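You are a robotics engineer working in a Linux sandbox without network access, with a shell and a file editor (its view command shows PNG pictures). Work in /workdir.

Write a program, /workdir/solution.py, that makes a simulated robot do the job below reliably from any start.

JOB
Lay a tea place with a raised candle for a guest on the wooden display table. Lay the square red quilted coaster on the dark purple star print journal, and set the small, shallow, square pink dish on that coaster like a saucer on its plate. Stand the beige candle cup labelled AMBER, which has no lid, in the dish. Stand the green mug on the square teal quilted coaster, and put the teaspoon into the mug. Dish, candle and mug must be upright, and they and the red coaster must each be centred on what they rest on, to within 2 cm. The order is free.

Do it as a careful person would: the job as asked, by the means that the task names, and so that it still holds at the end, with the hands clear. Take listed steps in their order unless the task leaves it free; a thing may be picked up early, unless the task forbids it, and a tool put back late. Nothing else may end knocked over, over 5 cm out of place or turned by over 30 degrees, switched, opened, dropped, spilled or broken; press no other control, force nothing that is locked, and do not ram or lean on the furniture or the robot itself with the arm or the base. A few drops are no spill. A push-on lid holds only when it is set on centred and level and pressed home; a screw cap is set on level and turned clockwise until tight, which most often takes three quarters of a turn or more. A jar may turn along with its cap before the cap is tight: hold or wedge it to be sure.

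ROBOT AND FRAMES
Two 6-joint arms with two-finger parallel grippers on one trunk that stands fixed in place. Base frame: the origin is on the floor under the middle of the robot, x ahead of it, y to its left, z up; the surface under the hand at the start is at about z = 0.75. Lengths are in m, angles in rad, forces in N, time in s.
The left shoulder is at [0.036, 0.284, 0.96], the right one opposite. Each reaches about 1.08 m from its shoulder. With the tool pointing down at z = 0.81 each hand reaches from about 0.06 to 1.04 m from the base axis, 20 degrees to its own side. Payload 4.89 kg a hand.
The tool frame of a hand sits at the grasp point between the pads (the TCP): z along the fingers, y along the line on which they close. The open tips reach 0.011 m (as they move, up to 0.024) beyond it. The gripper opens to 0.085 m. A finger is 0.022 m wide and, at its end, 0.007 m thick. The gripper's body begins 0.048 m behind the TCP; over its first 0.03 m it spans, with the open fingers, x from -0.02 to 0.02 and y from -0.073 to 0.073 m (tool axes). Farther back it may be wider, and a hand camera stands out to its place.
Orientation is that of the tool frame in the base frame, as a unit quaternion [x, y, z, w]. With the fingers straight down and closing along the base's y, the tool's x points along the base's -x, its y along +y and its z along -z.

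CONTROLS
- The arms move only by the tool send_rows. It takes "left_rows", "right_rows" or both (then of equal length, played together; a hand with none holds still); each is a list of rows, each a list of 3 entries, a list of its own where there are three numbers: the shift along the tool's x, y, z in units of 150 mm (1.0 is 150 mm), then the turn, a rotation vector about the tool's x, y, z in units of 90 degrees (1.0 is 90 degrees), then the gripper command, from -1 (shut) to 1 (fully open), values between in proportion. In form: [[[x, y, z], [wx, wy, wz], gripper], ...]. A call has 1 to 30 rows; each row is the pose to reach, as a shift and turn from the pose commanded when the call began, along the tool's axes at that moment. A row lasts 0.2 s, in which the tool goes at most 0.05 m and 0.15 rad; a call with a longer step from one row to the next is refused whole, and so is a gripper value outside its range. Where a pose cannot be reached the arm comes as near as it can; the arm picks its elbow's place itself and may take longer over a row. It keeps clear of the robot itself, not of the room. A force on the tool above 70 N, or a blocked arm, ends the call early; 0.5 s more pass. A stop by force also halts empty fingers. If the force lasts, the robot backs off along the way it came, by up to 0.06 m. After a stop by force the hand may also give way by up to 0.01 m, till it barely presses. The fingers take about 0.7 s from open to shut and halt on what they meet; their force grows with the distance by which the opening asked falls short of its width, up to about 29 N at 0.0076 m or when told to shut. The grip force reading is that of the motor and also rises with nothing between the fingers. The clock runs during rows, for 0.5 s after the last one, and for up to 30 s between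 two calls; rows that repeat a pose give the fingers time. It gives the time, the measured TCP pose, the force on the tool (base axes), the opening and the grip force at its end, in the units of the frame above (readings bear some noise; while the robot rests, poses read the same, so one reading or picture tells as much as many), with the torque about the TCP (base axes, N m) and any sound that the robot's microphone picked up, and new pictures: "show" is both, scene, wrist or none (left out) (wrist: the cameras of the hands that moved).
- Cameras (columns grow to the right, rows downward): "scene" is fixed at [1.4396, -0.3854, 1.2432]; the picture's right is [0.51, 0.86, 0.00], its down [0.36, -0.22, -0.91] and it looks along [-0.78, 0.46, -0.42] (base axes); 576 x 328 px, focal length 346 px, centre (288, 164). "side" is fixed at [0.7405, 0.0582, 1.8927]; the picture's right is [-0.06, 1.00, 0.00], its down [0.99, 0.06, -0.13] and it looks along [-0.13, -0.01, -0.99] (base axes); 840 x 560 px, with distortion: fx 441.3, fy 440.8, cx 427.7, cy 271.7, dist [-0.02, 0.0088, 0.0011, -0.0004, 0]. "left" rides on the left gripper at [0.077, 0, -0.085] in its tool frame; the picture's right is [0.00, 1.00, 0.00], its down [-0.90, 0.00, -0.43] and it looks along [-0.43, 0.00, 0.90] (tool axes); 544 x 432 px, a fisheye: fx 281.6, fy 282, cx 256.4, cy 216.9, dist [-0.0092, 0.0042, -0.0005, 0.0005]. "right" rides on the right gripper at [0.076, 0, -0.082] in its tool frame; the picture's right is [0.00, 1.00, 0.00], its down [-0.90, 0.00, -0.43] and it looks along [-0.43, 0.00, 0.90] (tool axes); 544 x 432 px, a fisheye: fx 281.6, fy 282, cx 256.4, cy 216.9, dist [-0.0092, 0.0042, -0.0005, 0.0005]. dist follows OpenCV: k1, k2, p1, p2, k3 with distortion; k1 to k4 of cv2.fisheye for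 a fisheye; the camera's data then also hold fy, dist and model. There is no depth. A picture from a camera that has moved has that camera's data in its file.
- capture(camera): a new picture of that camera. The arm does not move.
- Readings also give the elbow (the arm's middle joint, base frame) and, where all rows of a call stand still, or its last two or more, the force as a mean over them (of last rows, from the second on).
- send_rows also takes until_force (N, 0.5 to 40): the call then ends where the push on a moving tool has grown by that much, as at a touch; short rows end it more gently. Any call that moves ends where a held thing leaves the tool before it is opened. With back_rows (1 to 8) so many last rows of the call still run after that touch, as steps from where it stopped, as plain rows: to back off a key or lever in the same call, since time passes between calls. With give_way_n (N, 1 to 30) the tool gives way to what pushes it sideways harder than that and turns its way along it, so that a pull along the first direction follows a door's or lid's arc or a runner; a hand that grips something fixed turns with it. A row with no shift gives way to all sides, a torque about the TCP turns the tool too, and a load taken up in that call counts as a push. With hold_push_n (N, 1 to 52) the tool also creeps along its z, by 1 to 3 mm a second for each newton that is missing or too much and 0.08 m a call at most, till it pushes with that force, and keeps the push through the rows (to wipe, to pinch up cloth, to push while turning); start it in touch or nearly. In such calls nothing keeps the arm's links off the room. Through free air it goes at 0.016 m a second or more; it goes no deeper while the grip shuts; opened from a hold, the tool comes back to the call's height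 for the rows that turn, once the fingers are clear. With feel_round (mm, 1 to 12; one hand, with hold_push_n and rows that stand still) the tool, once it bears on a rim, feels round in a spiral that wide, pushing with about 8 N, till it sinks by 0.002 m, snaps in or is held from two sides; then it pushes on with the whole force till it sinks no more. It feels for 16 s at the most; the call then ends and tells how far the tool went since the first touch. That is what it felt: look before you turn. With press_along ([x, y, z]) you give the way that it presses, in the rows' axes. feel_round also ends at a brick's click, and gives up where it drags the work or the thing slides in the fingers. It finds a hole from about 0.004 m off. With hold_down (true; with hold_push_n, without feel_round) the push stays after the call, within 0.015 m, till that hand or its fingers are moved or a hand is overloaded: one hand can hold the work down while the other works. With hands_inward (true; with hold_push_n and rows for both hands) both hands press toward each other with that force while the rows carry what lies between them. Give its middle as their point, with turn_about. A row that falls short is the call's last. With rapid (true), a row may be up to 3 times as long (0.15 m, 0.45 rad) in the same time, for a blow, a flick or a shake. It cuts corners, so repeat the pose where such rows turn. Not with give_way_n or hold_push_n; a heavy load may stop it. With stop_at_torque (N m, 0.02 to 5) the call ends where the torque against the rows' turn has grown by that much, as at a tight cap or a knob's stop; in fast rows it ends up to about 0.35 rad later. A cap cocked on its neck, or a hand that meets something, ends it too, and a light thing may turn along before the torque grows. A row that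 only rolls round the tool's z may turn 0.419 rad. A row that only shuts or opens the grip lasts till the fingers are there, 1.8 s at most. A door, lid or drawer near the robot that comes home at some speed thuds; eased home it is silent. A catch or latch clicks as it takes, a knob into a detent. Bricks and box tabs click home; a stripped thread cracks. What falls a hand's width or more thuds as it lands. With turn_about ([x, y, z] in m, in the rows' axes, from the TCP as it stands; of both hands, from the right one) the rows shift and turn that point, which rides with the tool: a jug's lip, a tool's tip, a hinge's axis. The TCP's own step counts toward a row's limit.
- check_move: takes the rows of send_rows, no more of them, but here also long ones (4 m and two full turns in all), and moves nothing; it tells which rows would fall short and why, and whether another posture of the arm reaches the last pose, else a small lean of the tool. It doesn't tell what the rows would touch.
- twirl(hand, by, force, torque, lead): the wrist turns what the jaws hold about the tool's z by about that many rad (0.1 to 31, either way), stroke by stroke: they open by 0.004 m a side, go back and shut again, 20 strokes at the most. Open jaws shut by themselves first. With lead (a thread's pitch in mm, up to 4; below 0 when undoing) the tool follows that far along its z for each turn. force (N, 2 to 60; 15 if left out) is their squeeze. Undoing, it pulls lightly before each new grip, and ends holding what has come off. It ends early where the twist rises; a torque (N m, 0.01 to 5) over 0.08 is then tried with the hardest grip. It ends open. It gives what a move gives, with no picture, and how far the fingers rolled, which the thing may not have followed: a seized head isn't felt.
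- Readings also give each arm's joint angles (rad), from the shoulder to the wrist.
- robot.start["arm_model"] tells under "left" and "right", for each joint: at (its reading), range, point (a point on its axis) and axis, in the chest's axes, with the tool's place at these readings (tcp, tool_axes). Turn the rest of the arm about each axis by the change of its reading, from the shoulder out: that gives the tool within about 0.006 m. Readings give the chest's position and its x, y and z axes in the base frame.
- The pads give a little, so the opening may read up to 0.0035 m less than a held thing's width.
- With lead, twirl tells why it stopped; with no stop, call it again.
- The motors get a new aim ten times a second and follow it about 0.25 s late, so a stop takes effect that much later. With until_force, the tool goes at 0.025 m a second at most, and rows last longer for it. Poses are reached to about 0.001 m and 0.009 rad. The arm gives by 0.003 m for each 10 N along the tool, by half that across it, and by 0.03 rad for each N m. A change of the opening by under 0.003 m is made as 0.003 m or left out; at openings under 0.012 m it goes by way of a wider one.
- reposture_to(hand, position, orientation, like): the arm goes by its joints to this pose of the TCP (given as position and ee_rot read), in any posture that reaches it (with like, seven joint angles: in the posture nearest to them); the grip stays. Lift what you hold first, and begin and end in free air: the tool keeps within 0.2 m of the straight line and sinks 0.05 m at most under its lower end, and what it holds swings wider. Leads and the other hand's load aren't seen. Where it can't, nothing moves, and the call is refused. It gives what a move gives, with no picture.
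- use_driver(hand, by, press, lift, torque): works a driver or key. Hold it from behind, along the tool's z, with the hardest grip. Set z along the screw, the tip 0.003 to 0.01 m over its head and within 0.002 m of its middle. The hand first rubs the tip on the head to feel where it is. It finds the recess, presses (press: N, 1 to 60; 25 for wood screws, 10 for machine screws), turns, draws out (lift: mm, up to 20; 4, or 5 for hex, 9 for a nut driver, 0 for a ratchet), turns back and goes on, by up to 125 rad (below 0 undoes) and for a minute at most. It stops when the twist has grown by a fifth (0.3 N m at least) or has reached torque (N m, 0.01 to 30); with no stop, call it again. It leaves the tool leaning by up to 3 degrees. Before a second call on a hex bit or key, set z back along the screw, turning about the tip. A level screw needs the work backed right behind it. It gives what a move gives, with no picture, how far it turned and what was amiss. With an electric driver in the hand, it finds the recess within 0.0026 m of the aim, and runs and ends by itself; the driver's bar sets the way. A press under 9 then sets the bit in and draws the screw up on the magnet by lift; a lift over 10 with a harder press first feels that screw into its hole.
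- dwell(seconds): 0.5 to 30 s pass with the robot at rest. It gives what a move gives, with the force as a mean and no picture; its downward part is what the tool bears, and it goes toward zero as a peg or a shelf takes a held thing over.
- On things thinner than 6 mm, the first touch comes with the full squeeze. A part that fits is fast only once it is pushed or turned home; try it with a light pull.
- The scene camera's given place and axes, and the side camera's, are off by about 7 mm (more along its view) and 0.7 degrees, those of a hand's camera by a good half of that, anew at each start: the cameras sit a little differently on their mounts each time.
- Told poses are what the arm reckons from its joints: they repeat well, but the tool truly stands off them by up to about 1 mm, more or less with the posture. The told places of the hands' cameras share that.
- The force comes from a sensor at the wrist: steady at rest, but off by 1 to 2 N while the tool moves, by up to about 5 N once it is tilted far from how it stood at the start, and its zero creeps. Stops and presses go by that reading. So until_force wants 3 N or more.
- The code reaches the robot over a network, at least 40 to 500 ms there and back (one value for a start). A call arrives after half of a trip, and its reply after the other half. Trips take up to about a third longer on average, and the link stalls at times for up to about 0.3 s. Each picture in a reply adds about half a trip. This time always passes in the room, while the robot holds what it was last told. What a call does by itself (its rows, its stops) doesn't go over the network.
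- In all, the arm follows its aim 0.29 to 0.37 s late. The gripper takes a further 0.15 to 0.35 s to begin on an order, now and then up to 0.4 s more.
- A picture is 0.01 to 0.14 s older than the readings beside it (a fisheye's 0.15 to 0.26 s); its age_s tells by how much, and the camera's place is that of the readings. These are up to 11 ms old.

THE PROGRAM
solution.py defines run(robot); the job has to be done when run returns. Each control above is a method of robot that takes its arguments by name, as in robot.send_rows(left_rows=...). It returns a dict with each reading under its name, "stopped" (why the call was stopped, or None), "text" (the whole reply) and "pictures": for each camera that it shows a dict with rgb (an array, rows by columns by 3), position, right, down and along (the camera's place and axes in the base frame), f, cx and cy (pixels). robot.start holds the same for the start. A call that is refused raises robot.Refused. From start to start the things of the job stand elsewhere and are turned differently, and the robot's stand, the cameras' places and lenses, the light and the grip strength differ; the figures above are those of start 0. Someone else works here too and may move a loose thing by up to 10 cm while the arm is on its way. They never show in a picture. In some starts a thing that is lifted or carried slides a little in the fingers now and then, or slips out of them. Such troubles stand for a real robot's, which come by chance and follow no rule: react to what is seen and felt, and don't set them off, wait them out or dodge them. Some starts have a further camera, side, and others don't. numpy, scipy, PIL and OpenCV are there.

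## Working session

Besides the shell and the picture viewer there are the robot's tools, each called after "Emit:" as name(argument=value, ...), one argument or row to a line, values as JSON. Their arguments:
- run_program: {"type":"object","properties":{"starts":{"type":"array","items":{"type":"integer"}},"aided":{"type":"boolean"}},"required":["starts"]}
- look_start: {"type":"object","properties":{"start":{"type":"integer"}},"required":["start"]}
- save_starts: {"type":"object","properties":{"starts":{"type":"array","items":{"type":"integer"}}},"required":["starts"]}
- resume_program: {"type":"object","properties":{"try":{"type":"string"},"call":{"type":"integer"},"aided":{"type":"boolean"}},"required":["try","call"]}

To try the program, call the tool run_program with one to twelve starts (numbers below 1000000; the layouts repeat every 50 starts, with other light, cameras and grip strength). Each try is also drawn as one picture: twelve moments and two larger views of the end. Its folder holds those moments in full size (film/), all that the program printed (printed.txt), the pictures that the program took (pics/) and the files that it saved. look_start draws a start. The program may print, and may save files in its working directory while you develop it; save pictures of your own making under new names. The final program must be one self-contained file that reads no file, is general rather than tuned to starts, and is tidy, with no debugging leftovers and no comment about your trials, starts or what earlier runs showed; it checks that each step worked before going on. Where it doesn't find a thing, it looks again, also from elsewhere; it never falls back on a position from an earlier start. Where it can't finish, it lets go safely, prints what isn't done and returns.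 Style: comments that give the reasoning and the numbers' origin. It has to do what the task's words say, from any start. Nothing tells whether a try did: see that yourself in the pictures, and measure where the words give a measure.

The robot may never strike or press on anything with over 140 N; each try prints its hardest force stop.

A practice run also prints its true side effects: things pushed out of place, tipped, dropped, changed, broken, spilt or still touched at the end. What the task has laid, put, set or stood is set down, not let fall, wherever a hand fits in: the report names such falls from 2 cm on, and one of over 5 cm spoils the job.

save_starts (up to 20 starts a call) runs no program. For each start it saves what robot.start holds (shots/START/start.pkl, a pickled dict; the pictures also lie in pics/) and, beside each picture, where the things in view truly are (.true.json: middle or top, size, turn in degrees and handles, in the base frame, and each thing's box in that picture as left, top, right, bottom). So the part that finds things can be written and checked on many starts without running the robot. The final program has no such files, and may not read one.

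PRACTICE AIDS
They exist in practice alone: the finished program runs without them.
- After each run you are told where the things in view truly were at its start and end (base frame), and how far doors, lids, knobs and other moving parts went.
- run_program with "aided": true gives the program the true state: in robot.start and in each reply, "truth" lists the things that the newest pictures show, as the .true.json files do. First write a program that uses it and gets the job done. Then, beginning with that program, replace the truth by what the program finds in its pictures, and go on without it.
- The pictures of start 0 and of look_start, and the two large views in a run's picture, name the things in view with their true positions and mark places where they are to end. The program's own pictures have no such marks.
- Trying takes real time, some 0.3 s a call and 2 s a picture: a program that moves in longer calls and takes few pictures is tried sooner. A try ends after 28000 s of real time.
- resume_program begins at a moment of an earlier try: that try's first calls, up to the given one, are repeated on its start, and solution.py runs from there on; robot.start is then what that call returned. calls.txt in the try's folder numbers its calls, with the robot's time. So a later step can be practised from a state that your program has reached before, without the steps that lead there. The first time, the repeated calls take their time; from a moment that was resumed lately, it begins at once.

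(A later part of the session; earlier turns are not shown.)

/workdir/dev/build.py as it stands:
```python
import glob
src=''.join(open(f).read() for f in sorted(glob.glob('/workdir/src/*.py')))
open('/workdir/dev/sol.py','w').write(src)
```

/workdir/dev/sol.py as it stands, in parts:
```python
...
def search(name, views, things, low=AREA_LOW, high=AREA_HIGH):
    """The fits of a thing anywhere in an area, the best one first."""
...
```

Emit:
run_program(
  starts=[70,71,72,73,74,75,76,77,78],
  aided=true,
)

```text
start 70: the program ran to its end; ended at 636 s after 272 calls; force stops 0; side effects: none; picture: runs/038_start70/film.png
truly, at the start (base frame, m): quilted blossom print coaster middle [0.433, 0.171, 0.752], turned 87.0 degrees; cloth-bound star print journal middle [0.703, 0.079, 0.758], turned 95.0 degrees; pin dish middle [0.884, -0.074, 0.761], turned -155.0 degrees; scented candle middle [0.98, 0.129, 0.794], turned -88.0 degrees; mug middle [0.589, -0.123, 0.797], turned -90.0 degrees; quilted tiger print coaster middle [0.441, -0.06, 0.752], turned 101.0 degrees; teaspoon middle [0.573, -0.287, 0.757], turned 104.0 degrees; folded orange grove print pyjama shorts middle [0.516, 0.399, 0.802], turned -92.0 degrees; folded orange grove print pyjama shorts middle [0.511, 0.396, 0.781], turned -90.0 degrees; ticket roll middle [0.7, -0.15, 0.778], turned -90.0 degrees; folded orange grove print pyjama shorts middle [0.506, 0.399, 0.76], turned -92.0 degrees; thank-you card middle [0.69, -0.3, 0.75], turned -88.0 degrees; quilted tiger print clutch middle [0.841, 0.461, 1.034], turned -93.0 degrees; thank-you card middle [0.69, -0.41, 0.75], turned -92.0 degrees; embossing press lever middle [0.956, -0.46, 1.013], turned to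 -0.0 degrees (shut 0.0, open 58.0); security tag pin middle [0.815, -0.392, 0.765], turned -90.0 degrees
truly, at the end (base frame, m): quilted blossom print coaster middle [0.7, 0.08, 0.768], turned 49.0 degrees; cloth-bound star print journal middle [0.703, 0.079, 0.758], turned 95.0 degrees; pin dish middle [0.701, 0.08, 0.782], turned -131.0 degrees; scented candle middle [0.701, 0.08, 0.819], turned -52.0 degrees; mug middle [0.44, -0.066, 0.802], turned -82.0 degrees; quilted tiger print coaster middle [0.441, -0.06, 0.752], turned 101.0 degrees; teaspoon middle [0.441, -0.065, 0.823], turned 101.0 degrees; folded orange grove print pyjama shorts middle [0.516, 0.399, 0.802], turned -92.0 degrees; folded orange grove print pyjama shorts middle [0.511, 0.396, 0.781], turned -90.0 degrees; folded orange grove print pyjama shorts middle [0.506, 0.399, 0.76], turned -92.0 degrees; folded orange grove print pyjama top middle [0.574, 0.711, 0.829], turned -92.0 degrees
truly, parts that move: embossing press lever turns from 0 (shut) to 58 (open) degrees: -0 at the start, -0 to -0 on the way, -0 at the end; ticket printer print key slides from 0 (shut) to 2 (open) mm: -0 at the start, -0 to -0 on the way, -0 at the end; ticket printer lid turns from 0 (shut) to 105 (open) degrees: -0 at the start, -0 to -0 on the way, -0 at the end; ticket printer power dial turns from 0 (shut) to 90 (open) degrees: 0 at the start, 0 to 0 on the way, 0 at the end
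candle: stopped in row 9 (left hand): the held thing left the tool
left [] t 635

start 71: the program ran to its end; ended at 424 s after 230 calls; force stops 0; side effects: none; picture: runs/038_start71/film.png
truly, at the start (base frame, m): quilted blossom print coaster middle [0.492, 0.159, 0.752], turned 93.0 degrees; cloth-bound star print journal middle [0.673, 0.152, 0.758], turned -91.0 degrees; pin dish middle [0.729, 0.023, 0.761], turned -77.0 degrees; scented candle middle [0.835, 0.148, 0.794], turned -38.0 degrees; mug middle [0.623, 0.012, 0.797], turned -90.0 degrees; quilted tiger print coaster middle [0.464, -0.093, 0.752], turned 85.0 degrees; teaspoon middle [0.534, -0.296, 0.757], turned 74.0 degrees; thank-you card middle [0.69, -0.25, 0.75], turned -88.0 degrees; thank-you card middle [0.69, -0.36, 0.75], turned -92.0 degrees; embossing press lever middle [0.956, -0.41, 1.013], turned to -0.0 degrees (shut 0.0, open 58.0); security tag pin middle [0.815, -0.342, 0.765], turned -90.0 degrees; ticket roll middle [0.7, -0.1, 0.778], turned -90.0 degrees; security tag middle [0.815, -0.35, 0.76], turned -90.0 degrees; security tag pin middle [0.814, -0.422, 0.765], turned -84.0 degrees; brass tag tray middle [0.815, -0.39, 0.759], turned -90.0 degrees; security tag middle [0.815, -0.43, 0.76], turned -84.0 degrees
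truly, at the end (base frame, m): quilted blossom print coaster middle [0.673, 0.153, 0.768], turned 164.0 degrees; cloth-bound star print journal middle [0.673, 0.152, 0.758], turned -91.0 degrees; pin dish middle [0.672, 0.152, 0.782], turned -106.0 degrees; scented candle middle [0.671, 0.153, 0.819], turned -54.0 degrees; mug middle [0.46, -0.103, 0.802], turned -110.0 degrees; quilted tiger print coaster middle [0.464, -0.093, 0.752], turned 85.0 degrees; teaspoon middle [0.461, -0.101, 0.823], turned 70.0 degrees; folded orange grove print pyjama shorts middle [0.516, 0.449, 0.802], turned -92.0 degrees; folded orange grove print pyjama shorts middle [0.511, 0.446, 0.781], turned -90.0 degrees; folded orange grove print pyjama shorts middle [0.506, 0.449, 0.76], turned -92.0 degrees
truly, parts that move: embossing press lever turns from 0 (shut) to 58 (open) degrees: -0 at the start, -0 to -0 on the way, -0 at the end; ticket printer print key slides from 0 (shut) to 2 (open) mm: -0 at the start, -0 to -0 on the way, -0 at the end; ticket printer lid turns from 0 (shut) to 105 (open) degrees: -0 at the start, -0 to -0 on the way, -0 at the end; ticket printer power dial turns from 0 (shut) to 90 (open) degrees: 0 at the start, 0 to 0 on the way, 0 at the end
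left [] t 424

start 72: the program ran to its end; ended at 592 s after 283 calls; force stops 0; side effects: none; picture: runs/038_start72/film.png
truly, at the start (base frame, m): quilted blossom print coaster middle [0.45, 0.19, 0.752], turned -90.0 degrees; cloth-bound star print journal middle [0.69, 0.199, 0.758], turned 178.0 degrees; pin dish middle [0.849, -0.03, 0.761], turned -114.0 degrees; scented candle middle [1.043, 0.133, 0.794], turned -91.0 degrees; mug middle [0.687, 0.007, 0.797], turned -90.0 degrees; quilted tiger print coaster middle [0.421, 0.02, 0.752], turned -4.0 degrees; teaspoon middle [0.527, -0.177, 0.757], turned 124.0 degrees; folded orange grove print pyjama shorts middle [0.516, 0.449, 0.802], turned -92.0 degrees; ticket roll middle [0.7, -0.1, 0.778], turned -90.0 degrees; folded orange grove print pyjama shorts middle [0.511, 0.446, 0.781], turned -90.0 degrees; thank-you card middle [0.69, -0.25, 0.75], turned -88.0 degrees; folded orange grove print pyjama shorts middle [0.506, 0.449, 0.76], turned -92.0 degrees; thank-you card middle [0.69, -0.36, 0.75], turned -92.0 degrees; quilted tiger print clutch middle [0.841, 0.511, 1.034], turned -93.0 degrees
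truly, at the end (base frame, m): quilted blossom print coaster middle [0.689, 0.2, 0.768], turned -137.0 degrees; cloth-bound star print journal middle [0.69, 0.199, 0.758], turned 178.0 degrees; pin dish middle [0.689, 0.199, 0.782], turned -137.0 degrees; scented candle middle [0.689, 0.199, 0.819], turned -109.0 degrees; mug middle [0.418, 0.011, 0.802], turned -111.0 degrees; quilted tiger print coaster middle [0.421, 0.02, 0.752], turned -4.0 degrees; teaspoon middle [0.42, 0.012, 0.823], turned 72.0 degrees; folded orange grove print pyjama shorts middle [0.516, 0.449, 0.802], turned -92.0 degrees; folded orange grove print pyjama shorts middle [0.511, 0.446, 0.781], turned -90.0 degrees; folded orange grove print pyjama shorts middle [0.506, 0.449, 0.76], turned -92.0 degrees
truly, parts that move: ticket printer print key slides from 0 (shut) to 2 (open) mm: -0 at the start, -0 to -0 on the way, -0 at the end; ticket printer lid turns from 0 (shut) to 105 (open) degrees: -0 at the start, -0 to -0 on the way, -0 at the end; ticket printer power dial turns from 0 (shut) to 90 (open) degrees: 0 at the start, 0 to 0 on the way, 0 at the end
candle: it has slid too far in the fingers
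teaspoon: it is no longer where the fingers expect it
candle: something has been moved
left [] t 591

start 73: the program ran to its end; ended at 611 s after 274 calls; force stops 0; side effects: none; picture: runs/038_start73/film.png
truly, at the start (base frame, m): quilted blossom print coaster middle [0.45, 0.19, 0.752], turned -90.0 degrees; cloth-bound star print journal middle [0.649, 0.214, 0.758], turned -81.0 degrees; pin dish middle [0.935, -0.036, 0.761], turned -11.0 degrees; scented candle middle [1.05, 0.103, 0.794], turned -78.0 degrees; mug middle [0.751, 0.003, 0.797], turned -90.0 degrees; quilted tiger print coaster middle [0.437, -0.015, 0.752], turned 5.0 degrees; teaspoon middle [0.574, -0.151, 0.757], turned 15.0 degrees; folded orange grove print pyjama shorts middle [0.516, 0.449, 0.802], turned -92.0 degrees; folded orange grove print pyjama shorts middle [0.511, 0.446, 0.781], turned -90.0 degrees; ticket roll middle [0.7, -0.1, 0.778], turned -90.0 degrees; quilted tiger print clutch middle [0.841, 0.511, 1.034], turned -93.0 degrees; folded orange grove print pyjama shorts middle [0.506, 0.449, 0.76], turned -92.0 degrees; thank-you card middle [0.69, -0.25, 0.75], turned -88.0 degrees; thank-you card middle [0.69, -0.36, 0.75], turned -92.0 degrees; security tag pin middle [0.815, -0.342, 0.765], turned -90.0 degrees; star print scrunchie middle [0.744, 0.548, 0.765], turned -90.0 degrees
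truly, at the end (base frame, m): quilted blossom print coaster middle [0.648, 0.213, 0.768], turned -141.0 degrees; cloth-bound star print journal middle [0.649, 0.214, 0.758], turned -81.0 degrees; pin dish middle [0.649, 0.214, 0.782], turned 39.0 degrees; scented candle middle [0.647, 0.214, 0.819], turned -39.0 degrees; mug middle [0.428, -0.021, 0.802], turned -146.0 degrees; quilted tiger print coaster middle [0.437, -0.015, 0.752], turned 5.0 degrees; teaspoon middle [0.428, -0.021, 0.824], turned 35.0 degrees; folded orange grove print pyjama shorts middle [0.516, 0.449, 0.802], turned -92.0 degrees; folded orange grove print pyjama shorts middle [0.511, 0.446, 0.781], turned -90.0 degrees; folded orange grove print pyjama shorts middle [0.506, 0.449, 0.76], turned -92.0 degrees
truly, parts that move: ticket printer print key slides from 0 (shut) to 2 (open) mm: -0 at the start, -0 to -0 on the way, -0 at the end; ticket printer lid turns from 0 (shut) to 105 (open) degrees: -0 at the start, -0 to -0 on the way, -0 at the end; ticket printer power dial turns from 0 (shut) to 90 (open) degrees: 0 at the start, 0 to 0 on the way, 0 at the end; embossing press lever turns from 0 (shut) to 58 (open) degrees: -0 at the start, -0 to -0 on the way, -0 at the end; embossing press ram slides from 0 (shut) to 27 (open) mm: -0 at the start, -0 to -0 on the way, -0 at the end
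candle: something has been moved
left [] t 610

start 74: the program ran to its end; ended at 446 s after 221 calls; force stops 0; side effects: none; picture: runs/038_start74/film.png
truly, at the start (base frame, m): quilted blossom print coaster middle [0.35, 0.19, 0.752], turned -90.0 degrees; cloth-bound star print journal middle [0.591, 0.191, 0.758], turned 168.0 degrees; pin dish middle [0.802, -0.039, 0.761], turned -74.0 degrees; scented candle middle [0.975, 0.099, 0.794], turned -89.0 degrees; mug middle [0.5, -0.025, 0.797], turned -90.0 degrees; quilted tiger print coaster middle [0.37, 0.0, 0.752], turned -90.0 degrees; teaspoon middle [0.315, -0.181, 0.757], turned 129.0 degrees; ticket roll middle [0.6, -0.1, 0.778], turned -90.0 degrees; quilted tiger print clutch middle [0.741, 0.511, 1.034], turned -93.0 degrees; thank-you card middle [0.59, -0.25, 0.75], turned -88.0 degrees; embossing press lever middle [0.856, -0.41, 1.013], turned to -0.0 degrees (shut 0.0, open 58.0); folded orange grove print pyjama shorts middle [0.416, 0.449, 0.802], turned -92.0 degrees
truly, at the end (base frame, m): quilted blossom print coaster middle [0.592, 0.191, 0.768], turned -102.0 degrees; cloth-bound star print journal middle [0.591, 0.191, 0.758], turned 168.0 degrees; pin dish middle [0.593, 0.192, 0.782], turned -12.0 degrees; scented candle middle [0.593, 0.19, 0.819], turned -42.0 degrees; mug middle [0.371, -0.009, 0.802], turned -88.0 degrees; quilted tiger print coaster middle [0.37, 0.0, 0.752], turned -90.0 degrees; teaspoon middle [0.371, -0.009, 0.823], turned 90.0 degrees; folded orange grove print pyjama shorts middle [0.416, 0.449, 0.802], turned -92.0 degrees; folded orange grove print pyjama shorts middle [0.411, 0.446, 0.781], turned -90.0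 degrees; folded orange grove print pyjama shorts middle [0.406, 0.449, 0.76], turned -92.0 degrees; quilted tiger print clutch middle [0.741, 0.511, 1.034], turned -93.0 degrees; gift tag middle [0.56, -0.51, 0.75], turned -90.0 degrees; folded orange grove print pyjama top middle [0.474, 0.761, 0.829], turned -92.0 degrees; thank-you card middle [0.59, -0.36, 0.75], turned -92.0 degrees
truly, parts that move: embossing press lever turns from 0 (shut) to 58 (open) degrees: -0 at the start, -0 to -0 on the way, -0 at the end; ticket printer print key slides from 0 (shut) to 2 (open) mm: -0 at the start, -0 to -0 on the way, -0 at the end; ticket printer lid turns from 0 (shut) to 105 (open) degrees: -0 at the start, -0 to -0 on the way, -0 at the end; ticket printer power dial turns from 0 (shut) to 90 (open) degrees: 0 at the start, 0 to 0 on the way, 0 at the end
left [] t 446

start 75: the program ran to its end; ended at 464 s after 224 calls; force stops 0; side effects: none; picture: runs/038_start75/film.png
truly, at the start (base frame, m): quilted blossom print coaster middle [0.45, 0.19, 0.752], turned -90.0 degrees; cloth-bound star print journal middle [0.67, 0.19, 0.758], turned -90.0 degrees; pin dish middle [0.848, -0.046, 0.761], turned 93.0 degrees; scented candle middle [1.043, 0.11, 0.794], turned -25.0 degrees; mug middle [0.745, 0.016, 0.797], turned -90.0 degrees; quilted tiger print coaster middle [0.516, 0.026, 0.752], turned 9.0 degrees; teaspoon middle [0.491, -0.235, 0.757], turned 45.0 degrees; thank-you card middle [0.69, -0.25, 0.75], turned -88.0 degrees; thank-you card middle [0.69, -0.36, 0.75], turned -92.0 degrees; ticket roll middle [0.7, -0.1, 0.778], turned -90.0 degrees; folded orange grove print pyjama shorts middle [0.516, 0.449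, 0.802], turned -92.0 degrees; folded orange grove print pyjama shorts middle [0.511, 0.446, 0.781], turned -90.0 degrees; security tag pin middle [0.815, -0.342, 0.765], turned -90.0 degrees; security tag middle [0.815, -0.35, 0.76], turned -90.0 degrees; gift tag middle [0.66, -0.51, 0.75], turned -90.0 degrees; embossing press lever middle [0.956, -0.41, 1.013], turned to -0.0 degrees (shut 0.0, open 58.0)
truly, at the end (base frame, m): quilted blossom print coaster middle [0.668, 0.19, 0.768], turned -120.0 degrees; cloth-bound star print journal middle [0.67, 0.19, 0.758], turned -90.0 degrees; pin dish middle [0.669, 0.19, 0.782], turned 150.0 degrees; scented candle middle [0.668, 0.191, 0.819], turned -25.0 degrees; mug middle [0.509, 0.016, 0.802], turned -123.0 degrees; quilted tiger print coaster middle [0.516, 0.026, 0.752], turned 9.0 degrees; teaspoon middle [0.509, 0.017, 0.823], turned 54.0 degrees; folded orange grove print pyjama shorts middle [0.516, 0.449, 0.802], turned -92.0 degrees; folded orange grove print pyjama shorts middle [0.511, 0.446, 0.781], turned -90.0 degrees; folded orange grove print pyjama shorts middle [0.506, 0.449, 0.76], turned -92.0 degrees
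truly, parts that move: embossing press lever turns from 0 (shut) to 58 (open) degrees: -0 at the start, -0 to -0 on the way, -0 at the end; ticket printer print key slides from 0 (shut) to 2 (open) mm: -0 at the start, -0 to -0 on the way, -0 at the end; ticket printer lid turns from 0 (shut) to 105 (open) degrees: -0 at the start, -0 to -0 on the way, -0 at the end; ticket printer power dial turns from 0 (shut) to 90 (open) degrees: 0 at the start, 0 to 0 on the way, 0 at the end
left [] t 464

start 76: the program ran to its end; ended at 489 s after 234 calls; force stops 0; side effects: none; picture: runs/038_start76/film.png
truly, at the start (base frame, m): quilted blossom print coaster middle [0.3, 0.24, 0.752], turned -90.0 degrees; cloth-bound star print journal middle [0.477, 0.238, 0.758], turned -9.0 degrees; pin dish middle [0.906, 0.002, 0.761], turned 26.0 degrees; scented candle middle [0.612, 0.155, 0.794], turned 75.0 degrees; mug middle [0.395, -0.116, 0.797], turned -90.0 degrees; quilted tiger print coaster middle [0.337, 0.035, 0.752], turned 176.0 degrees; teaspoon middle [0.455, -0.276, 0.757], turned 85.0 degrees; thank-you card middle [0.54, -0.2, 0.75], turned -88.0 degrees; ticket roll middle [0.55, -0.05, 0.778], turned -90.0 degrees; embossing press lever middle [0.806, -0.36, 1.013], turned to -0.0 degrees (shut 0.0, open 58.0); thank-you card middle [0.54, -0.31, 0.75], turned -92.0 degrees; security tag pin middle [0.665, -0.292, 0.765], turned -90.0 degrees; security tag middle [0.665, -0.3, 0.76], turned -90.0 degrees; quilted tiger print clutch middle [0.691, 0.561, 1.034], turned -93.0 degrees; ticket printer print key middle [0.816, -0.168, 0.842], slid to -0.0 (shut 0.0, open 0.002); brass tag tray middle [0.665, -0.34, 0.759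], turned -90.0 degrees
truly, at the end (base frame, m): quilted blossom print coaster middle [0.476, 0.238, 0.768], turned -99.0 degrees; cloth-bound star print journal middle [0.477, 0.238, 0.758], turned -9.0 degrees; pin dish middle [0.476, 0.239, 0.782], turned 81.0 degrees; scented candle middle [0.476, 0.24, 0.819], turned 81.0 degrees; mug middle [0.34, 0.026, 0.802], turned -76.0 degrees; quilted tiger print coaster middle [0.337, 0.035, 0.752], turned 176.0 degrees; teaspoon middle [0.338, 0.027, 0.823], turned 101.0 degrees; folded orange grove print pyjama shorts middle [0.366, 0.499, 0.802], turned -92.0 degrees; folded orange grove print pyjama shorts middle [0.361, 0.496, 0.781], turned -90.0 degrees; quilted tiger print clutch middle [0.691, 0.561, 1.034], turned -93.0 degrees; folded orange grove print pyjama shorts middle [0.356, 0.499, 0.76], turned -92.0 degrees; gift tag middle [0.51, -0.46, 0.75], turned -90.0 degrees; wrapped lemon print soap bar middle [0.53, -0.59, 0.765], turned -86.0 degrees; thank-you card middle [0.54, -0.31, 0.75], turned -92.0 degrees; gift tag middle [0.59, -0.46, 0.75], turned -87.0 degrees
truly, parts that move: embossing press lever turns from 0 (shut) to 58 (open) degrees: -0 at the start, -0 to -0 on the way, -0 at the end; ticket printer print key slides from 0 (shut) to 2 (open) mm: -0 at the start, -0 to -0 on the way, -0 at the end; ticket printer lid turns from 0 (shut) to 105 (open) degrees: -0 at the start, -0 to -0 on the way, -0 at the end; ticket printer power dial turns from 0 (shut) to 90 (open) degrees: 0 at the start, 0 to 0 on the way, 0 at the end; embossing press ram slides from 0 (shut) to 27 (open) mm: -0 at the start, -0 to -0 on the way, -0 at the end
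left [] t 489

start 77: the program ran to its end; ended at 581 s after 273 calls; force stops 0; side effects: none; picture: runs/038_start77/film.png
truly, at the start (base frame, m): quilted blossom print coaster middle [0.439, 0.211, 0.752], turned -14.0 degrees; cloth-bound star print journal middle [0.693, 0.175, 0.758], turned -176.0 degrees; pin dish middle [0.997, -0.018, 0.761], turned -150.0 degrees; scented candle middle [1.073, 0.113, 0.794], turned 40.0 degrees; mug middle [0.82, -0.038, 0.797], turned -90.0 degrees; quilted tiger print coaster middle [0.43, 0.021, 0.752], turned -88.0 degrees; teaspoon middle [0.437, -0.231, 0.757], turned -143.0 degrees; quilted tiger print clutch middle [0.841, 0.511, 1.034], turned -93.0 degrees; folded orange grove print pyjama shorts middle [0.516, 0.449, 0.802], turned -92.0 degrees; folded orange grove print pyjama shorts middle [0.511, 0.446, 0.781], turned -90.0 degrees; thank-you card middle [0.69, -0.25, 0.75], turned -88.0 degrees; folded orange grove print pyjama shorts middle [0.506, 0.449, 0.76], turned -92.0 degrees; ticket roll middle [0.7, -0.1, 0.778], turned -90.0 degrees; thank-you card middle [0.69, -0.36, 0.75], turned -92.0 degrees; quilted tiger print tote bag middle [0.926, 0.518, 1.053], turned -93.0 degrees; star print scrunchie middle [0.744, 0.548, 0.765], turned -90.0 degrees
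truly, at the end (base frame, m): quilted blossom print coaster middle [0.692, 0.175, 0.768], turned -55.0 degrees; cloth-bound star print journal middle [0.693, 0.175, 0.758], turned -176.0 degrees; pin dish middle [0.691, 0.176, 0.782], turned -145.0 degrees; scented candle middle [0.691, 0.174, 0.819], turned 70.0 degrees; mug middle [0.424, 0.014, 0.802], turned -121.0 degrees; quilted tiger print coaster middle [0.43, 0.021, 0.752], turned -88.0 degrees; teaspoon middle [0.452, 0.025, 0.824], turned 165.0 degrees; folded orange grove print pyjama shorts middle [0.516, 0.449, 0.802], turned -92.0 degrees; folded orange grove print pyjama shorts middle [0.511, 0.446, 0.781], turned -90.0 degrees; folded orange grove print pyjama shorts middle [0.506, 0.449, 0.76], turned -92.0 degrees
truly, parts that move: ticket printer print key slides from 0 (shut) to 2 (open) mm: -0 at the start, -0 to -0 on the way, -0 at the end; ticket printer lid turns from 0 (shut) to 105 (open) degrees: -0 at the start, -0 to -0 on the way, -0 at the end; ticket printer power dial turns from 0 (shut) to 90 (open) degrees: 0 at the start, 0 to 0 on the way, 0 at the end; embossing press lever turns from 0 (shut) to 58 (open) degrees: -0 at the start, -0 to -0 on the way, -0 at the end
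teaspoon: stopped in row 10 (left hand): the held thing left the tool
left [] t 581

start 78: the program ran to its end; ended at 459 s after 216 calls; force stops 0; side effects: none; picture: runs/038_start78/film.png
truly, at the start (base frame, m): quilted blossom print coaster middle [0.45, 0.19, 0.752], turned -90.0 degrees; cloth-bound star print journal middle [0.685, 0.174, 0.758], turned -20.0 degrees; pin dish middle [0.826, -0.025, 0.761], turned -157.0 degrees; scented candle middle [0.952, 0.102, 0.794], turned -172.0 degrees; mug middle [0.605, -0.039, 0.797], turned -90.0 degrees; quilted tiger print coaster middle [0.416, -0.017, 0.752], turned -3.0 degrees; teaspoon middle [0.499, -0.312, 0.757], turned -108.0 degrees; thank-you card middle [0.69, -0.25, 0.75], turned -88.0 degrees; thank-you card middle [0.69, -0.36, 0.75], turned -92.0 degrees; ticket roll middle [0.7, -0.1, 0.778], turned -90.0 degrees; security tag pin middle [0.815, -0.342, 0.765], turned -90.0 degrees; embossing press lever middle [0.956, -0.41, 1.013], turned to -0.0 degrees (shut 0.0, open 58.0); security tag middle [0.815, -0.35, 0.76], turned -90.0 degrees; folded orange grove print pyjama shorts middle [0.516, 0.449, 0.802], turned -92.0 degrees; brass tag tray middle [0.815, -0.39, 0.759], turned -90.0 degrees; security tag pin middle [0.814, -0.422, 0.765], turned -84.0 degrees
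truly, at the end (base frame, m): quilted blossom print coaster middle [0.683, 0.175, 0.768], turned -110.0 degrees; cloth-bound star print journal middle [0.685, 0.174, 0.758], turned -20.0 degrees; pin dish middle [0.683, 0.176, 0.782], turned -110.0 degrees; scented candle middle [0.683, 0.178, 0.819], turned -132.0 degrees; mug middle [0.415, -0.027, 0.802], turned -93.0 degrees; quilted tiger print coaster middle [0.416, -0.017, 0.752], turned -3.0 degrees; teaspoon middle [0.416, 0.008, 0.823], turned -95.0 degrees; folded orange grove print pyjama shorts middle [0.516, 0.449, 0.802], turned -92.0 degrees; folded orange grove print pyjama shorts middle [0.511, 0.446, 0.781], turned -90.0 degrees; folded orange grove print pyjama shorts middle [0.506, 0.449, 0.76], turned -92.0 degrees
truly, parts that move: embossing press lever turns from 0 (shut) to 58 (open) degrees: -0 at the start, -0 to -0 on the way, -0 at the end; ticket printer print key slides from 0 (shut) to 2 (open) mm: -0 at the start, -0 to -0 on the way, -0 at the end; ticket printer lid turns from 0 (shut) to 105 (open) degrees: -0 at the start, -0 to -0 on the way, -0 at the end; ticket printer power dial turns from 0 (shut) to 90 (open) degrees: 0 at the start, 0 to 0 on the way, 0 at the end
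left [] t 458
```

```bash
cd /workdir/dev; python3 build.py; wc sol.py; python3 - <<'E'
import ast,re,collections
s=open('sol.py').read(); t=ast.parse(s)
names=collections.Counter(re.findall(r'[A-Za-z_][A-Za-z_0-9]*',s))
for n in ast.walk(t):
    if isinstance(n,(ast.FunctionDef,ast.ClassDef)) and names[n.name]<2: print('unused',n.name)
    if isinstance(n,(ast.Import,ast.ImportFrom)):
        for a in n.names:
            if names[(a.asname or a.name).split('.')[0]]<2: print('unused import',a.name)
    if isinstance(n,ast.Assign):
        for x in n.targets:
            for y in ast.walk(x):
                if isinstance(y,ast.Name) and names[y.id]<2: print('unused var',y.id)
                if isinstance(y,ast.Attribute) and names[y.attr]<2: print('unused attr',y.attr)
print('max line',max(map(len,s.splitlines())))
for k,l in enumerate(s.splitlines(),1):
    if re.search(r'truth|open\(|pickle|trial|\bruns?\b|start \d|debug|TODO|print\(',l): print(k,l.strip()[:140])
E
sed -n 1,113p ../src/a_geom.py
```

```text
  1959  13284 105719 sol.py
unused local_rays
max line 133
356 """A level grid of square cells: rows run along x, columns along y."""
533 """Its x runs along a handle that narrows from 9 to 5 mm, and over an oval bowl."""
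1935 print(f"{SHAPES[name].label}: {trouble}")
1948 print(trouble)
1953 def run(robot):
1957 print(f"Not done: the {SHAPES[name].label} is not seen in its place on the {SHAPES[SUPPORT[name]].label}.")
1959 print("The tea place is laid.")
import itertools
import math
from collections import namedtuple
from contextlib import suppress
from dataclasses import dataclass

import cv2
import numpy as np
from scipy import ndimage, optimize
from scipy.spatial import Delaunay
from scipy.spatial.transform import Rotation

HANDS = ("left", "right")
OTHER = {"left": "right", "right": "left"}
UP = np.array([0.0, 0.0, 1.0])
TABLE_Z = 0.75  # given; wherever a millimetre counts, the height is felt
OPEN = 0.085    # the jaws' full opening


# ---------------------------------------------------------------- poses
# A pose is a 4 x 4 matrix; most functions take stacks of them.

def unit(v):
    return v / np.maximum(np.linalg.norm(v, axis=-1, keepdims=True), 1e-12)


def pose(position=(0, 0, 0), axes=np.eye(3)):
    position, axes = np.asarray(position, float), np.asarray(axes, float)
    out = np.zeros(np.broadcast_shapes(position.shape[:-1], axes.shape[:-2]) + (4, 4))
    out[..., :3, :3], out[..., :3, 3], out[..., 3, 3] = axes, position, 1.0
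    return out


def turn(vector):
    vector = np.asarray(vector, float)
    return Rotation.from_rotvec(vector.reshape(-1, 3)).as_matrix().reshape(vector.shape + (3,))


def turn_vector(axes):
    return Rotation.from_matrix(axes.reshape(-1, 3, 3)).as_rotvec().reshape(axes.shape[:-1])


def yaw_turn(angle):
    return turn(np.multiply.outer(angle, UP))


def yaw_of(frame):
    return np.arctan2(frame[..., 1, 0], frame[..., 0, 0])


def heading(angle):
    return np.stack([np.cos(angle), np.sin(angle), np.zeros_like(angle, float)], -1)


def wrap(angle, period=2 * np.pi):
    return (angle + period / 2) % period - period / 2


def inverse(frame):
    back = np.swapaxes(frame[..., :3, :3], -1, -2)
    return pose(-np.einsum("...ij,...j->...i", back, frame[..., :3, 3]), back)


def apply(frame, points):
    """Points (n, 3) given in a frame, or in each of a stack of frames."""
    return points @ np.swapaxes(frame[..., :3, :3], -1, -2) + frame[..., None, :3, 3]


def shifted(frame, by):
    return pose(frame[..., :3, 3] + by, frame[..., :3, :3])


def tool_axes(azimuth, tilt=0.0, flip=0.0):
    """Fingers leaning by tilt from straight down toward the azimuth, closing on a level line.

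    The hand camera is behind the fingers and looks toward the azimuth; flip = 1 turns the
    tool half round, which brings the camera to the upper side of a leaning hand.
    """
    lean = turn(np.multiply.outer(-np.asarray(tilt, float), [0.0, 1.0, 0.0]))
    return yaw_turn(azimuth) @ lean @ np.diag([-1.0, 1.0, -1.0]) @ yaw_turn(np.pi * np.asarray(flip))


def withdrawn(tools, lift):
    """Tool poses raised by lift. A leaning hand backs off too, at half its lean: that spares reach."""
    way = UP - tools[..., :3, 2]
    return shifted(tools, lift * way / way[..., 2:])


def levelled(frame, height):
    return pose((*frame[:2, 3], height), yaw_turn(yaw_of(frame)))


def between(a, b, shares):
    """Poses on the straight way from a to b; the shares become the last axis of the stack."""
    shares = np.asarray(shares, float)[:, None]
    swing = turn_vector(b[..., :3, :3] @ np.swapaxes(a[..., :3, :3], -1, -2))
    way = b[..., :3, 3] - a[..., :3, 3]
    return pose(a[..., None, :3, 3] + shares * way[..., None, :],
                turn(shares * swing[..., None, :]) @ a[..., None, :3, :3])


def grid(*choices):
    """All combinations of the choices, as one flat array for each."""
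    return [c.ravel() for c in np.meshgrid(*[np.asarray(c, float) for c in choices], indexing="ij")]


# ---------------------------------------------------------------- the arm's shape

def fingertip(opening):
    """How far the tips reach past the TCP: they swing on 57 mm links, 11 mm open, 24 mm shut."""
    return math.sqrt(0.057 ** 2 - (opening / 2 - 0.006) ** 2) - 0.0327
```

```bash
cd /workdir; sed -n '1,21p;95,228p' src/b_view.py
```

```text
# ---------------------------------------------------------------- pictures

# Each material's tint less the table's (see View) as middles and spreads, read from pictures of it.
COLOURS = {
    "wood": [((0.0, 0.0, -0.2), (0.13, 0.16, 0.9))],
    "red": [((0.68, 0.39, -0.25), (0.33, 0.2, 0.6))],
    "teal": [((-0.92, 0.24, -0.25), (0.3, 0.16, 0.55))],
    "purple": [((-0.18, 0.8, -0.42), (0.16, 0.24, 0.45))],
    "pink": [((-0.15, 0.36, 0.52), (0.12, 0.12, 0.35)), ((-0.05, 0.36, 0.15), (0.12, 0.12, 0.4))],
    "beige": [((-0.22, 0.17, 0.4), (0.11, 0.11, 0.45)), ((-0.15, 0.07, 0.05), (0.08, 0.1, 0.4))],
    "wax": [((-0.31, 0.29, 0.62), (0.08, 0.08, 0.25))],
    "green": [((-0.88, -0.33, -0.75), (0.4, 0.28, 0.8))],
    "steel": [((-0.32, 0.3, 0.0), (0.16, 0.17, 1.6))],
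}
COLOURS["glaze"] = COLOURS["steel"] + COLOURS["green"]  # the mug's white inside and its rim
COLOURS["candle"] = COLOURS["beige"] + COLOURS["wax"]
COLOURS["book"] = COLOURS["steel"] + COLOURS["purple"]  # the journal's pages and spine


    def like(self, colour):
        """From 0 to 1 per pixel, how well it fits one of COLOURS."""
        if colour not in self.likes:
            tint = self._tint() - self.wood
            off = [((tint - np.float32(middle)) ** 2) @ np.float32(spread) ** -2 for middle, spread in COLOURS[colour]]
            self.likes = dict(list(self.likes.items())[-1:])  # a thing has two colours; more would only fill memory
            self.likes[colour] = 1 / (1 + np.min(off, 0) ** 2)
        return self.likes[colour]

    def sample(self, pixels, image=None, how=cv2.INTER_LINEAR):
        """The image (by default the colours) at pixels (a, b, 2), and where that is valid."""
        pixels = np.ascontiguousarray(pixels, np.float32)
        values = cv2.remap(self.rgb if image is None else image, pixels, None, how)
        return values, cv2.remap(self.valid, pixels, None, cv2.INTER_NEAREST) > 0

    def at(self, points, image, how=cv2.INTER_LINEAR):
        """The image where a list of points appears, and where that is valid."""
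        pixels = np.zeros((-(-len(points) // 1000) * 1000 + 1000, 2))  # remap wants a modest 2D table
        pixels[:len(points)] = self.project(points)
        values, valid = self.sample(pixels.reshape(-1, 1000, 2), image, how)
        return values.reshape((-1,) + image.shape[2:])[:len(points)], valid.ravel()[:len(points)]

    def from_above(self, patch, height, image=None):
        """The picture laid out flat on a level patch."""
        return self.sample(self.project(patch.points(height)), image)


class Patch:
    """A level grid of square cells: rows run along x, columns along y."""

    def __init__(self, low, high, cell):
        self.low, self.cell = np.asarray(low, float)[:2], cell
        self.shape = tuple(np.round((np.asarray(high)[:2] - self.low) / cell).astype(int) + 1)

    def points(self, height):
        rows, columns = np.indices(self.shape, np.float32)
        return np.stack([self.low[0] + rows * self.cell, self.low[1] + columns * self.cell,
                         np.full(self.shape, height, np.float32)], -1)

    def place(self, index):
        return self.low + np.asarray(index) * self.cell


# All that the hands can reach of the table, with a margin.
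AREA_LOW, AREA_HIGH = (0.18, -0.62), (1.2, 0.66)


def grey(rgb):
    return np.uint8(np.clip(rgb @ np.float32([0.4, 0.4, 0.2]), 0, 255))


def calibrate(views, mounts):
    """Find how the two hand cameras truly sit on their mounts, and store that in mounts.

    They are told to about 4 mm and 0.4 degrees, but the candle has only 2 mm of play in the dish.
    The arms' poses are good, so the mounts are shifted and turned until the rays to each spot
    that was seen twice meet. Returns how many such pairs agree.
    """
    patch = Patch((0.2, -0.55), (1.1, 0.6), 0.00125)
    sift = cv2.SIFT_create(nfeatures=700, contrastThreshold=0.02)
    seen = []
    for view in views:
        # Laid flat on the table, the pictures look alike from every side.
        flat, valid = view.from_above(patch, TABLE_Z + 0.008)
        near = np.linalg.norm(patch.points(TABLE_Z) - view.frame[:3, 3], axis=-1) < 0.65
        keys, looks = sift.detectAndCompute(grey(flat), cv2.erode(np.uint8(valid & near), np.ones((11, 11))))
        if len(keys) < 5:
            continue
        # SIFT's doubled first octave sets its points off by a quarter of a pixel.
        spots = patch.place(np.array([k.pt[::-1] for k in keys]) - 0.25)
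        spots = np.column_stack([spots, np.full(len(spots), TABLE_Z + 0.008)])
        seen.append((view, unit((spots - view.frame[:3, 3]) @ view.frame[:3, :3]), looks, spots))
    pairs = []
    for (i, a), (j, b) in itertools.combinations(enumerate(seen), 2):
        for best, second in cv2.BFMatcher().knnMatch(a[2], b[2], k=2):
            m, n = best.queryIdx, best.trainIdx
            if best.distance < 0.7 * second.distance and np.linalg.norm(a[3][m] - b[3][n]) < 0.06:
                pairs.append((i, j, *a[1][m], *b[1][n]))
    if len(pairs) < 50:
        return 0
    pairs = np.array(pairs)
    first, second = pairs[:, 0].astype(int), pairs[:, 1].astype(int)
    told = np.array([s[0].told for s in seen])
    which = np.array([HANDS.index(s[0].hand) for s in seen])
    scale = np.tile([0.004] * 3 + [0.007] * 3, 2)

    def corrections(guess):
        guess = (guess * scale).reshape(2, 6)
        return pose(guess[:, :3], turn(guess[:, 3:]))

    def gaps(guess):
        frames = told @ corrections(guess)[which]
        a = np.einsum("nij,nj->ni", frames[first, :3, :3], pairs[:, 2:5])
        b = np.einsum("nij,nj->ni", frames[second, :3, :3], pairs[:, 5:8])
        return (unit(np.cross(a, b)) * (frames[second, :3, 3] - frames[first, :3, 3])).sum(-1)

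    # Close neighbours match in great numbers but tell little, so every pair of views counts alike.
    _, group, counts = np.unique(pairs[:, :2], axis=0, return_inverse=True, return_counts=True)
    weight = np.sqrt(np.minimum(1.0, 15.0 / counts[group.ravel()]))
    guess = np.zeros(12)
    for noise in (0.004, 0.0015, 0.0007):
        def misfit(g, noise=noise):
            gap = gaps(g) / noise
            return np.concatenate([weight * np.sign(gap) * np.sqrt(np.log1p(gap ** 2)), g])
        guess = optimize.least_squares(misfit, guess).x
    mounts.update(zip(HANDS, corrections(guess)))
    for view in views:
        view.mask_robot()
    return int((np.abs(gaps(guess)) < 0.001).sum())


def stereo_points(a, b):
    """Points on the surfaces that two views from side by side both show."""
    line = b.frame[:3, 3] - a.frame[:3, 3]
    x = unit(line)
    y = unit(np.cross(a.frame[:3, 2], x))
    z = np.cross(x, y)
    # Each row is one plane through both cameras, each column an angle within it, so a spot
    # keeps its row. The angular pitch is that of the fisheye's own pixels.
    pitch, reach = 1 / 280.0, 96
    swing, nod = np.meshgrid(np.arange(-300 - reach, 300) * pitch, np.arange(-220, 200) * pitch)
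    rays = np.sin(swing)[..., None] * x + np.cos(swing)[..., None] * (
        np.sin(nod)[..., None] * y + np.cos(nod)[..., None] * z)
    (first, valid), (second, valid2) = [v.sample(v.pixels(rays @ v.frame[:3, :3])) for v in (a, b)]
    matcher = cv2.StereoSGBM_create(0, reach, 5, P1=500, P2=3000, disp12MaxDiff=1, preFilterCap=31,
                                    uniquenessRatio=12, speckleWindowSize=150, speckleRange=1,
                                    mode=cv2.STEREO_SGBM_MODE_HH)
    shift = matcher.compute(np.uint8(first), np.uint8(second)) / 16.0
    rows, columns = np.nonzero(valid & (shift > 8))
    shift = shift[rows, columns]
    good = valid2[rows, np.clip(np.round(columns - shift).astype(int), 0, None)]
    rows, columns, apart = rows[good], columns[good], shift[good] * pitch
    distance = np.linalg.norm(line) * np.cos(swing[rows, columns] - apart) / np.sin(apart)
    return a.frame[:3, 3] + rays[rows, columns] * distance[:, None]
```

```bash
cd /workdir; ls; ls dev src; grep -n "local_rays" -r src dev/*.py | head; grep -n "calibrate" -r src | head
```

```text
dev
pics
runs
shots
solution.py
src
start0
view
dev:
__pycache__
aided.py
brief.py
build.py
cache_010_start0.pkl
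cache_010_start12.pkl
cache_010_start21.pkl
cache_010_start27.pkl
cache_010_start3.pkl
cache_026_start10.pkl
cache_026_start13.pkl
cache_026_start14.pkl
cache_026_start16.pkl
cache_026_start17.pkl
cache_026_start18.pkl
cache_026_start20.pkl
cache_026_start8.pkl
cache_027_start21.pkl
cache_027_start24.pkl
cache_027_start25.pkl
cache_027_start26.pkl
cache_027_start28.pkl
cache_027_start29.pkl
cache_027_start30.pkl
cache_027_start31.pkl
cache_027_start32.pkl
cache_030_start19.pkl
cache_030_start26.pkl
cache_030_start27.pkl
cache_030_start34.pkl
cache_030_start35.pkl
cache_030_start36.pkl
cache_030_start37.pkl
cache_030_start38.pkl
cache_030_start39.pkl
cache_036_start55.pkl
canon.npy
closeups.py
cloud2_016_start1.pkl
cloud2_016_start12.pkl
cloud2_016_start19.pkl
cloud2_016_start27.pkl
cloud2_016_start3.pkl
cloud2_016_start33.pkl
cloud_014_start12.pkl
common.py
diag.py
e1.py
e2.py
ed.py
exp_clamp.py
exp_far.py
exp_links.py
exp_spoon.py
f1.txt
f2.txt
feas.py
g_job_old.txt
mapview.py
mk_held.py
mont.py
offl.py
offs.pkl
probe26.py
probe_body.py
recs.py
resume_red.py
slices.py
sol.py
sol_prev.py
src_021
src_030
src_old
stub_aided.py
t_37.py
t_55.py
t_bag.py
t_bias.py
t_bind.py
t_bind2.py
t_bind3.py
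t_body.py
t_body2.py
t_body3.py
t_cand.py
t_close.py
t_cloud.py
t_dish.py
t_draw.py
t_far.py
t_far2.py
t_find.py
t_ghost.py
t_ghost2.py
t_held.py
t_hit.py
t_hit2.py
t_insp.py
t_last.py
t_lean.py
t_map.py
t_map2.py
t_mask.py
t_mem.py
t_noway.py
t_noway2.py
t_replay.py
t_route.py
t_route2.py
t_seat.py
t_slide.py
t_slide2.py
t_slide3.py
t_slide4.py
t_spoon.py
t_surv.py
t_track.py
t_w2.py
t_watch.py
t_watch2.py
t_watch3.py
t_x.py
w1.pkl
w1.txt
w2.pkl
w2.txt
xlib.py

src:
__pycache__
a0_doc.py
a_geom.py
b_view.py
c_things.py
cc_find.py
d_world.py
e_rig.py
f_plan.py
g_job.py
src/b_view.py:51:    def local_rays(self, pixels):
dev/sol.py:284:    def local_rays(self, pixels):
dev/sol_prev.py:283:    def local_rays(self, pixels):
src/g_job.py:55:        calibrate(views, self.mounts)
src/a0_doc.py:4:The two hand cameras survey the table: they calibrate themselves, find the job's things by colour
src/b_view.py:146:def calibrate(views, mounts):
```

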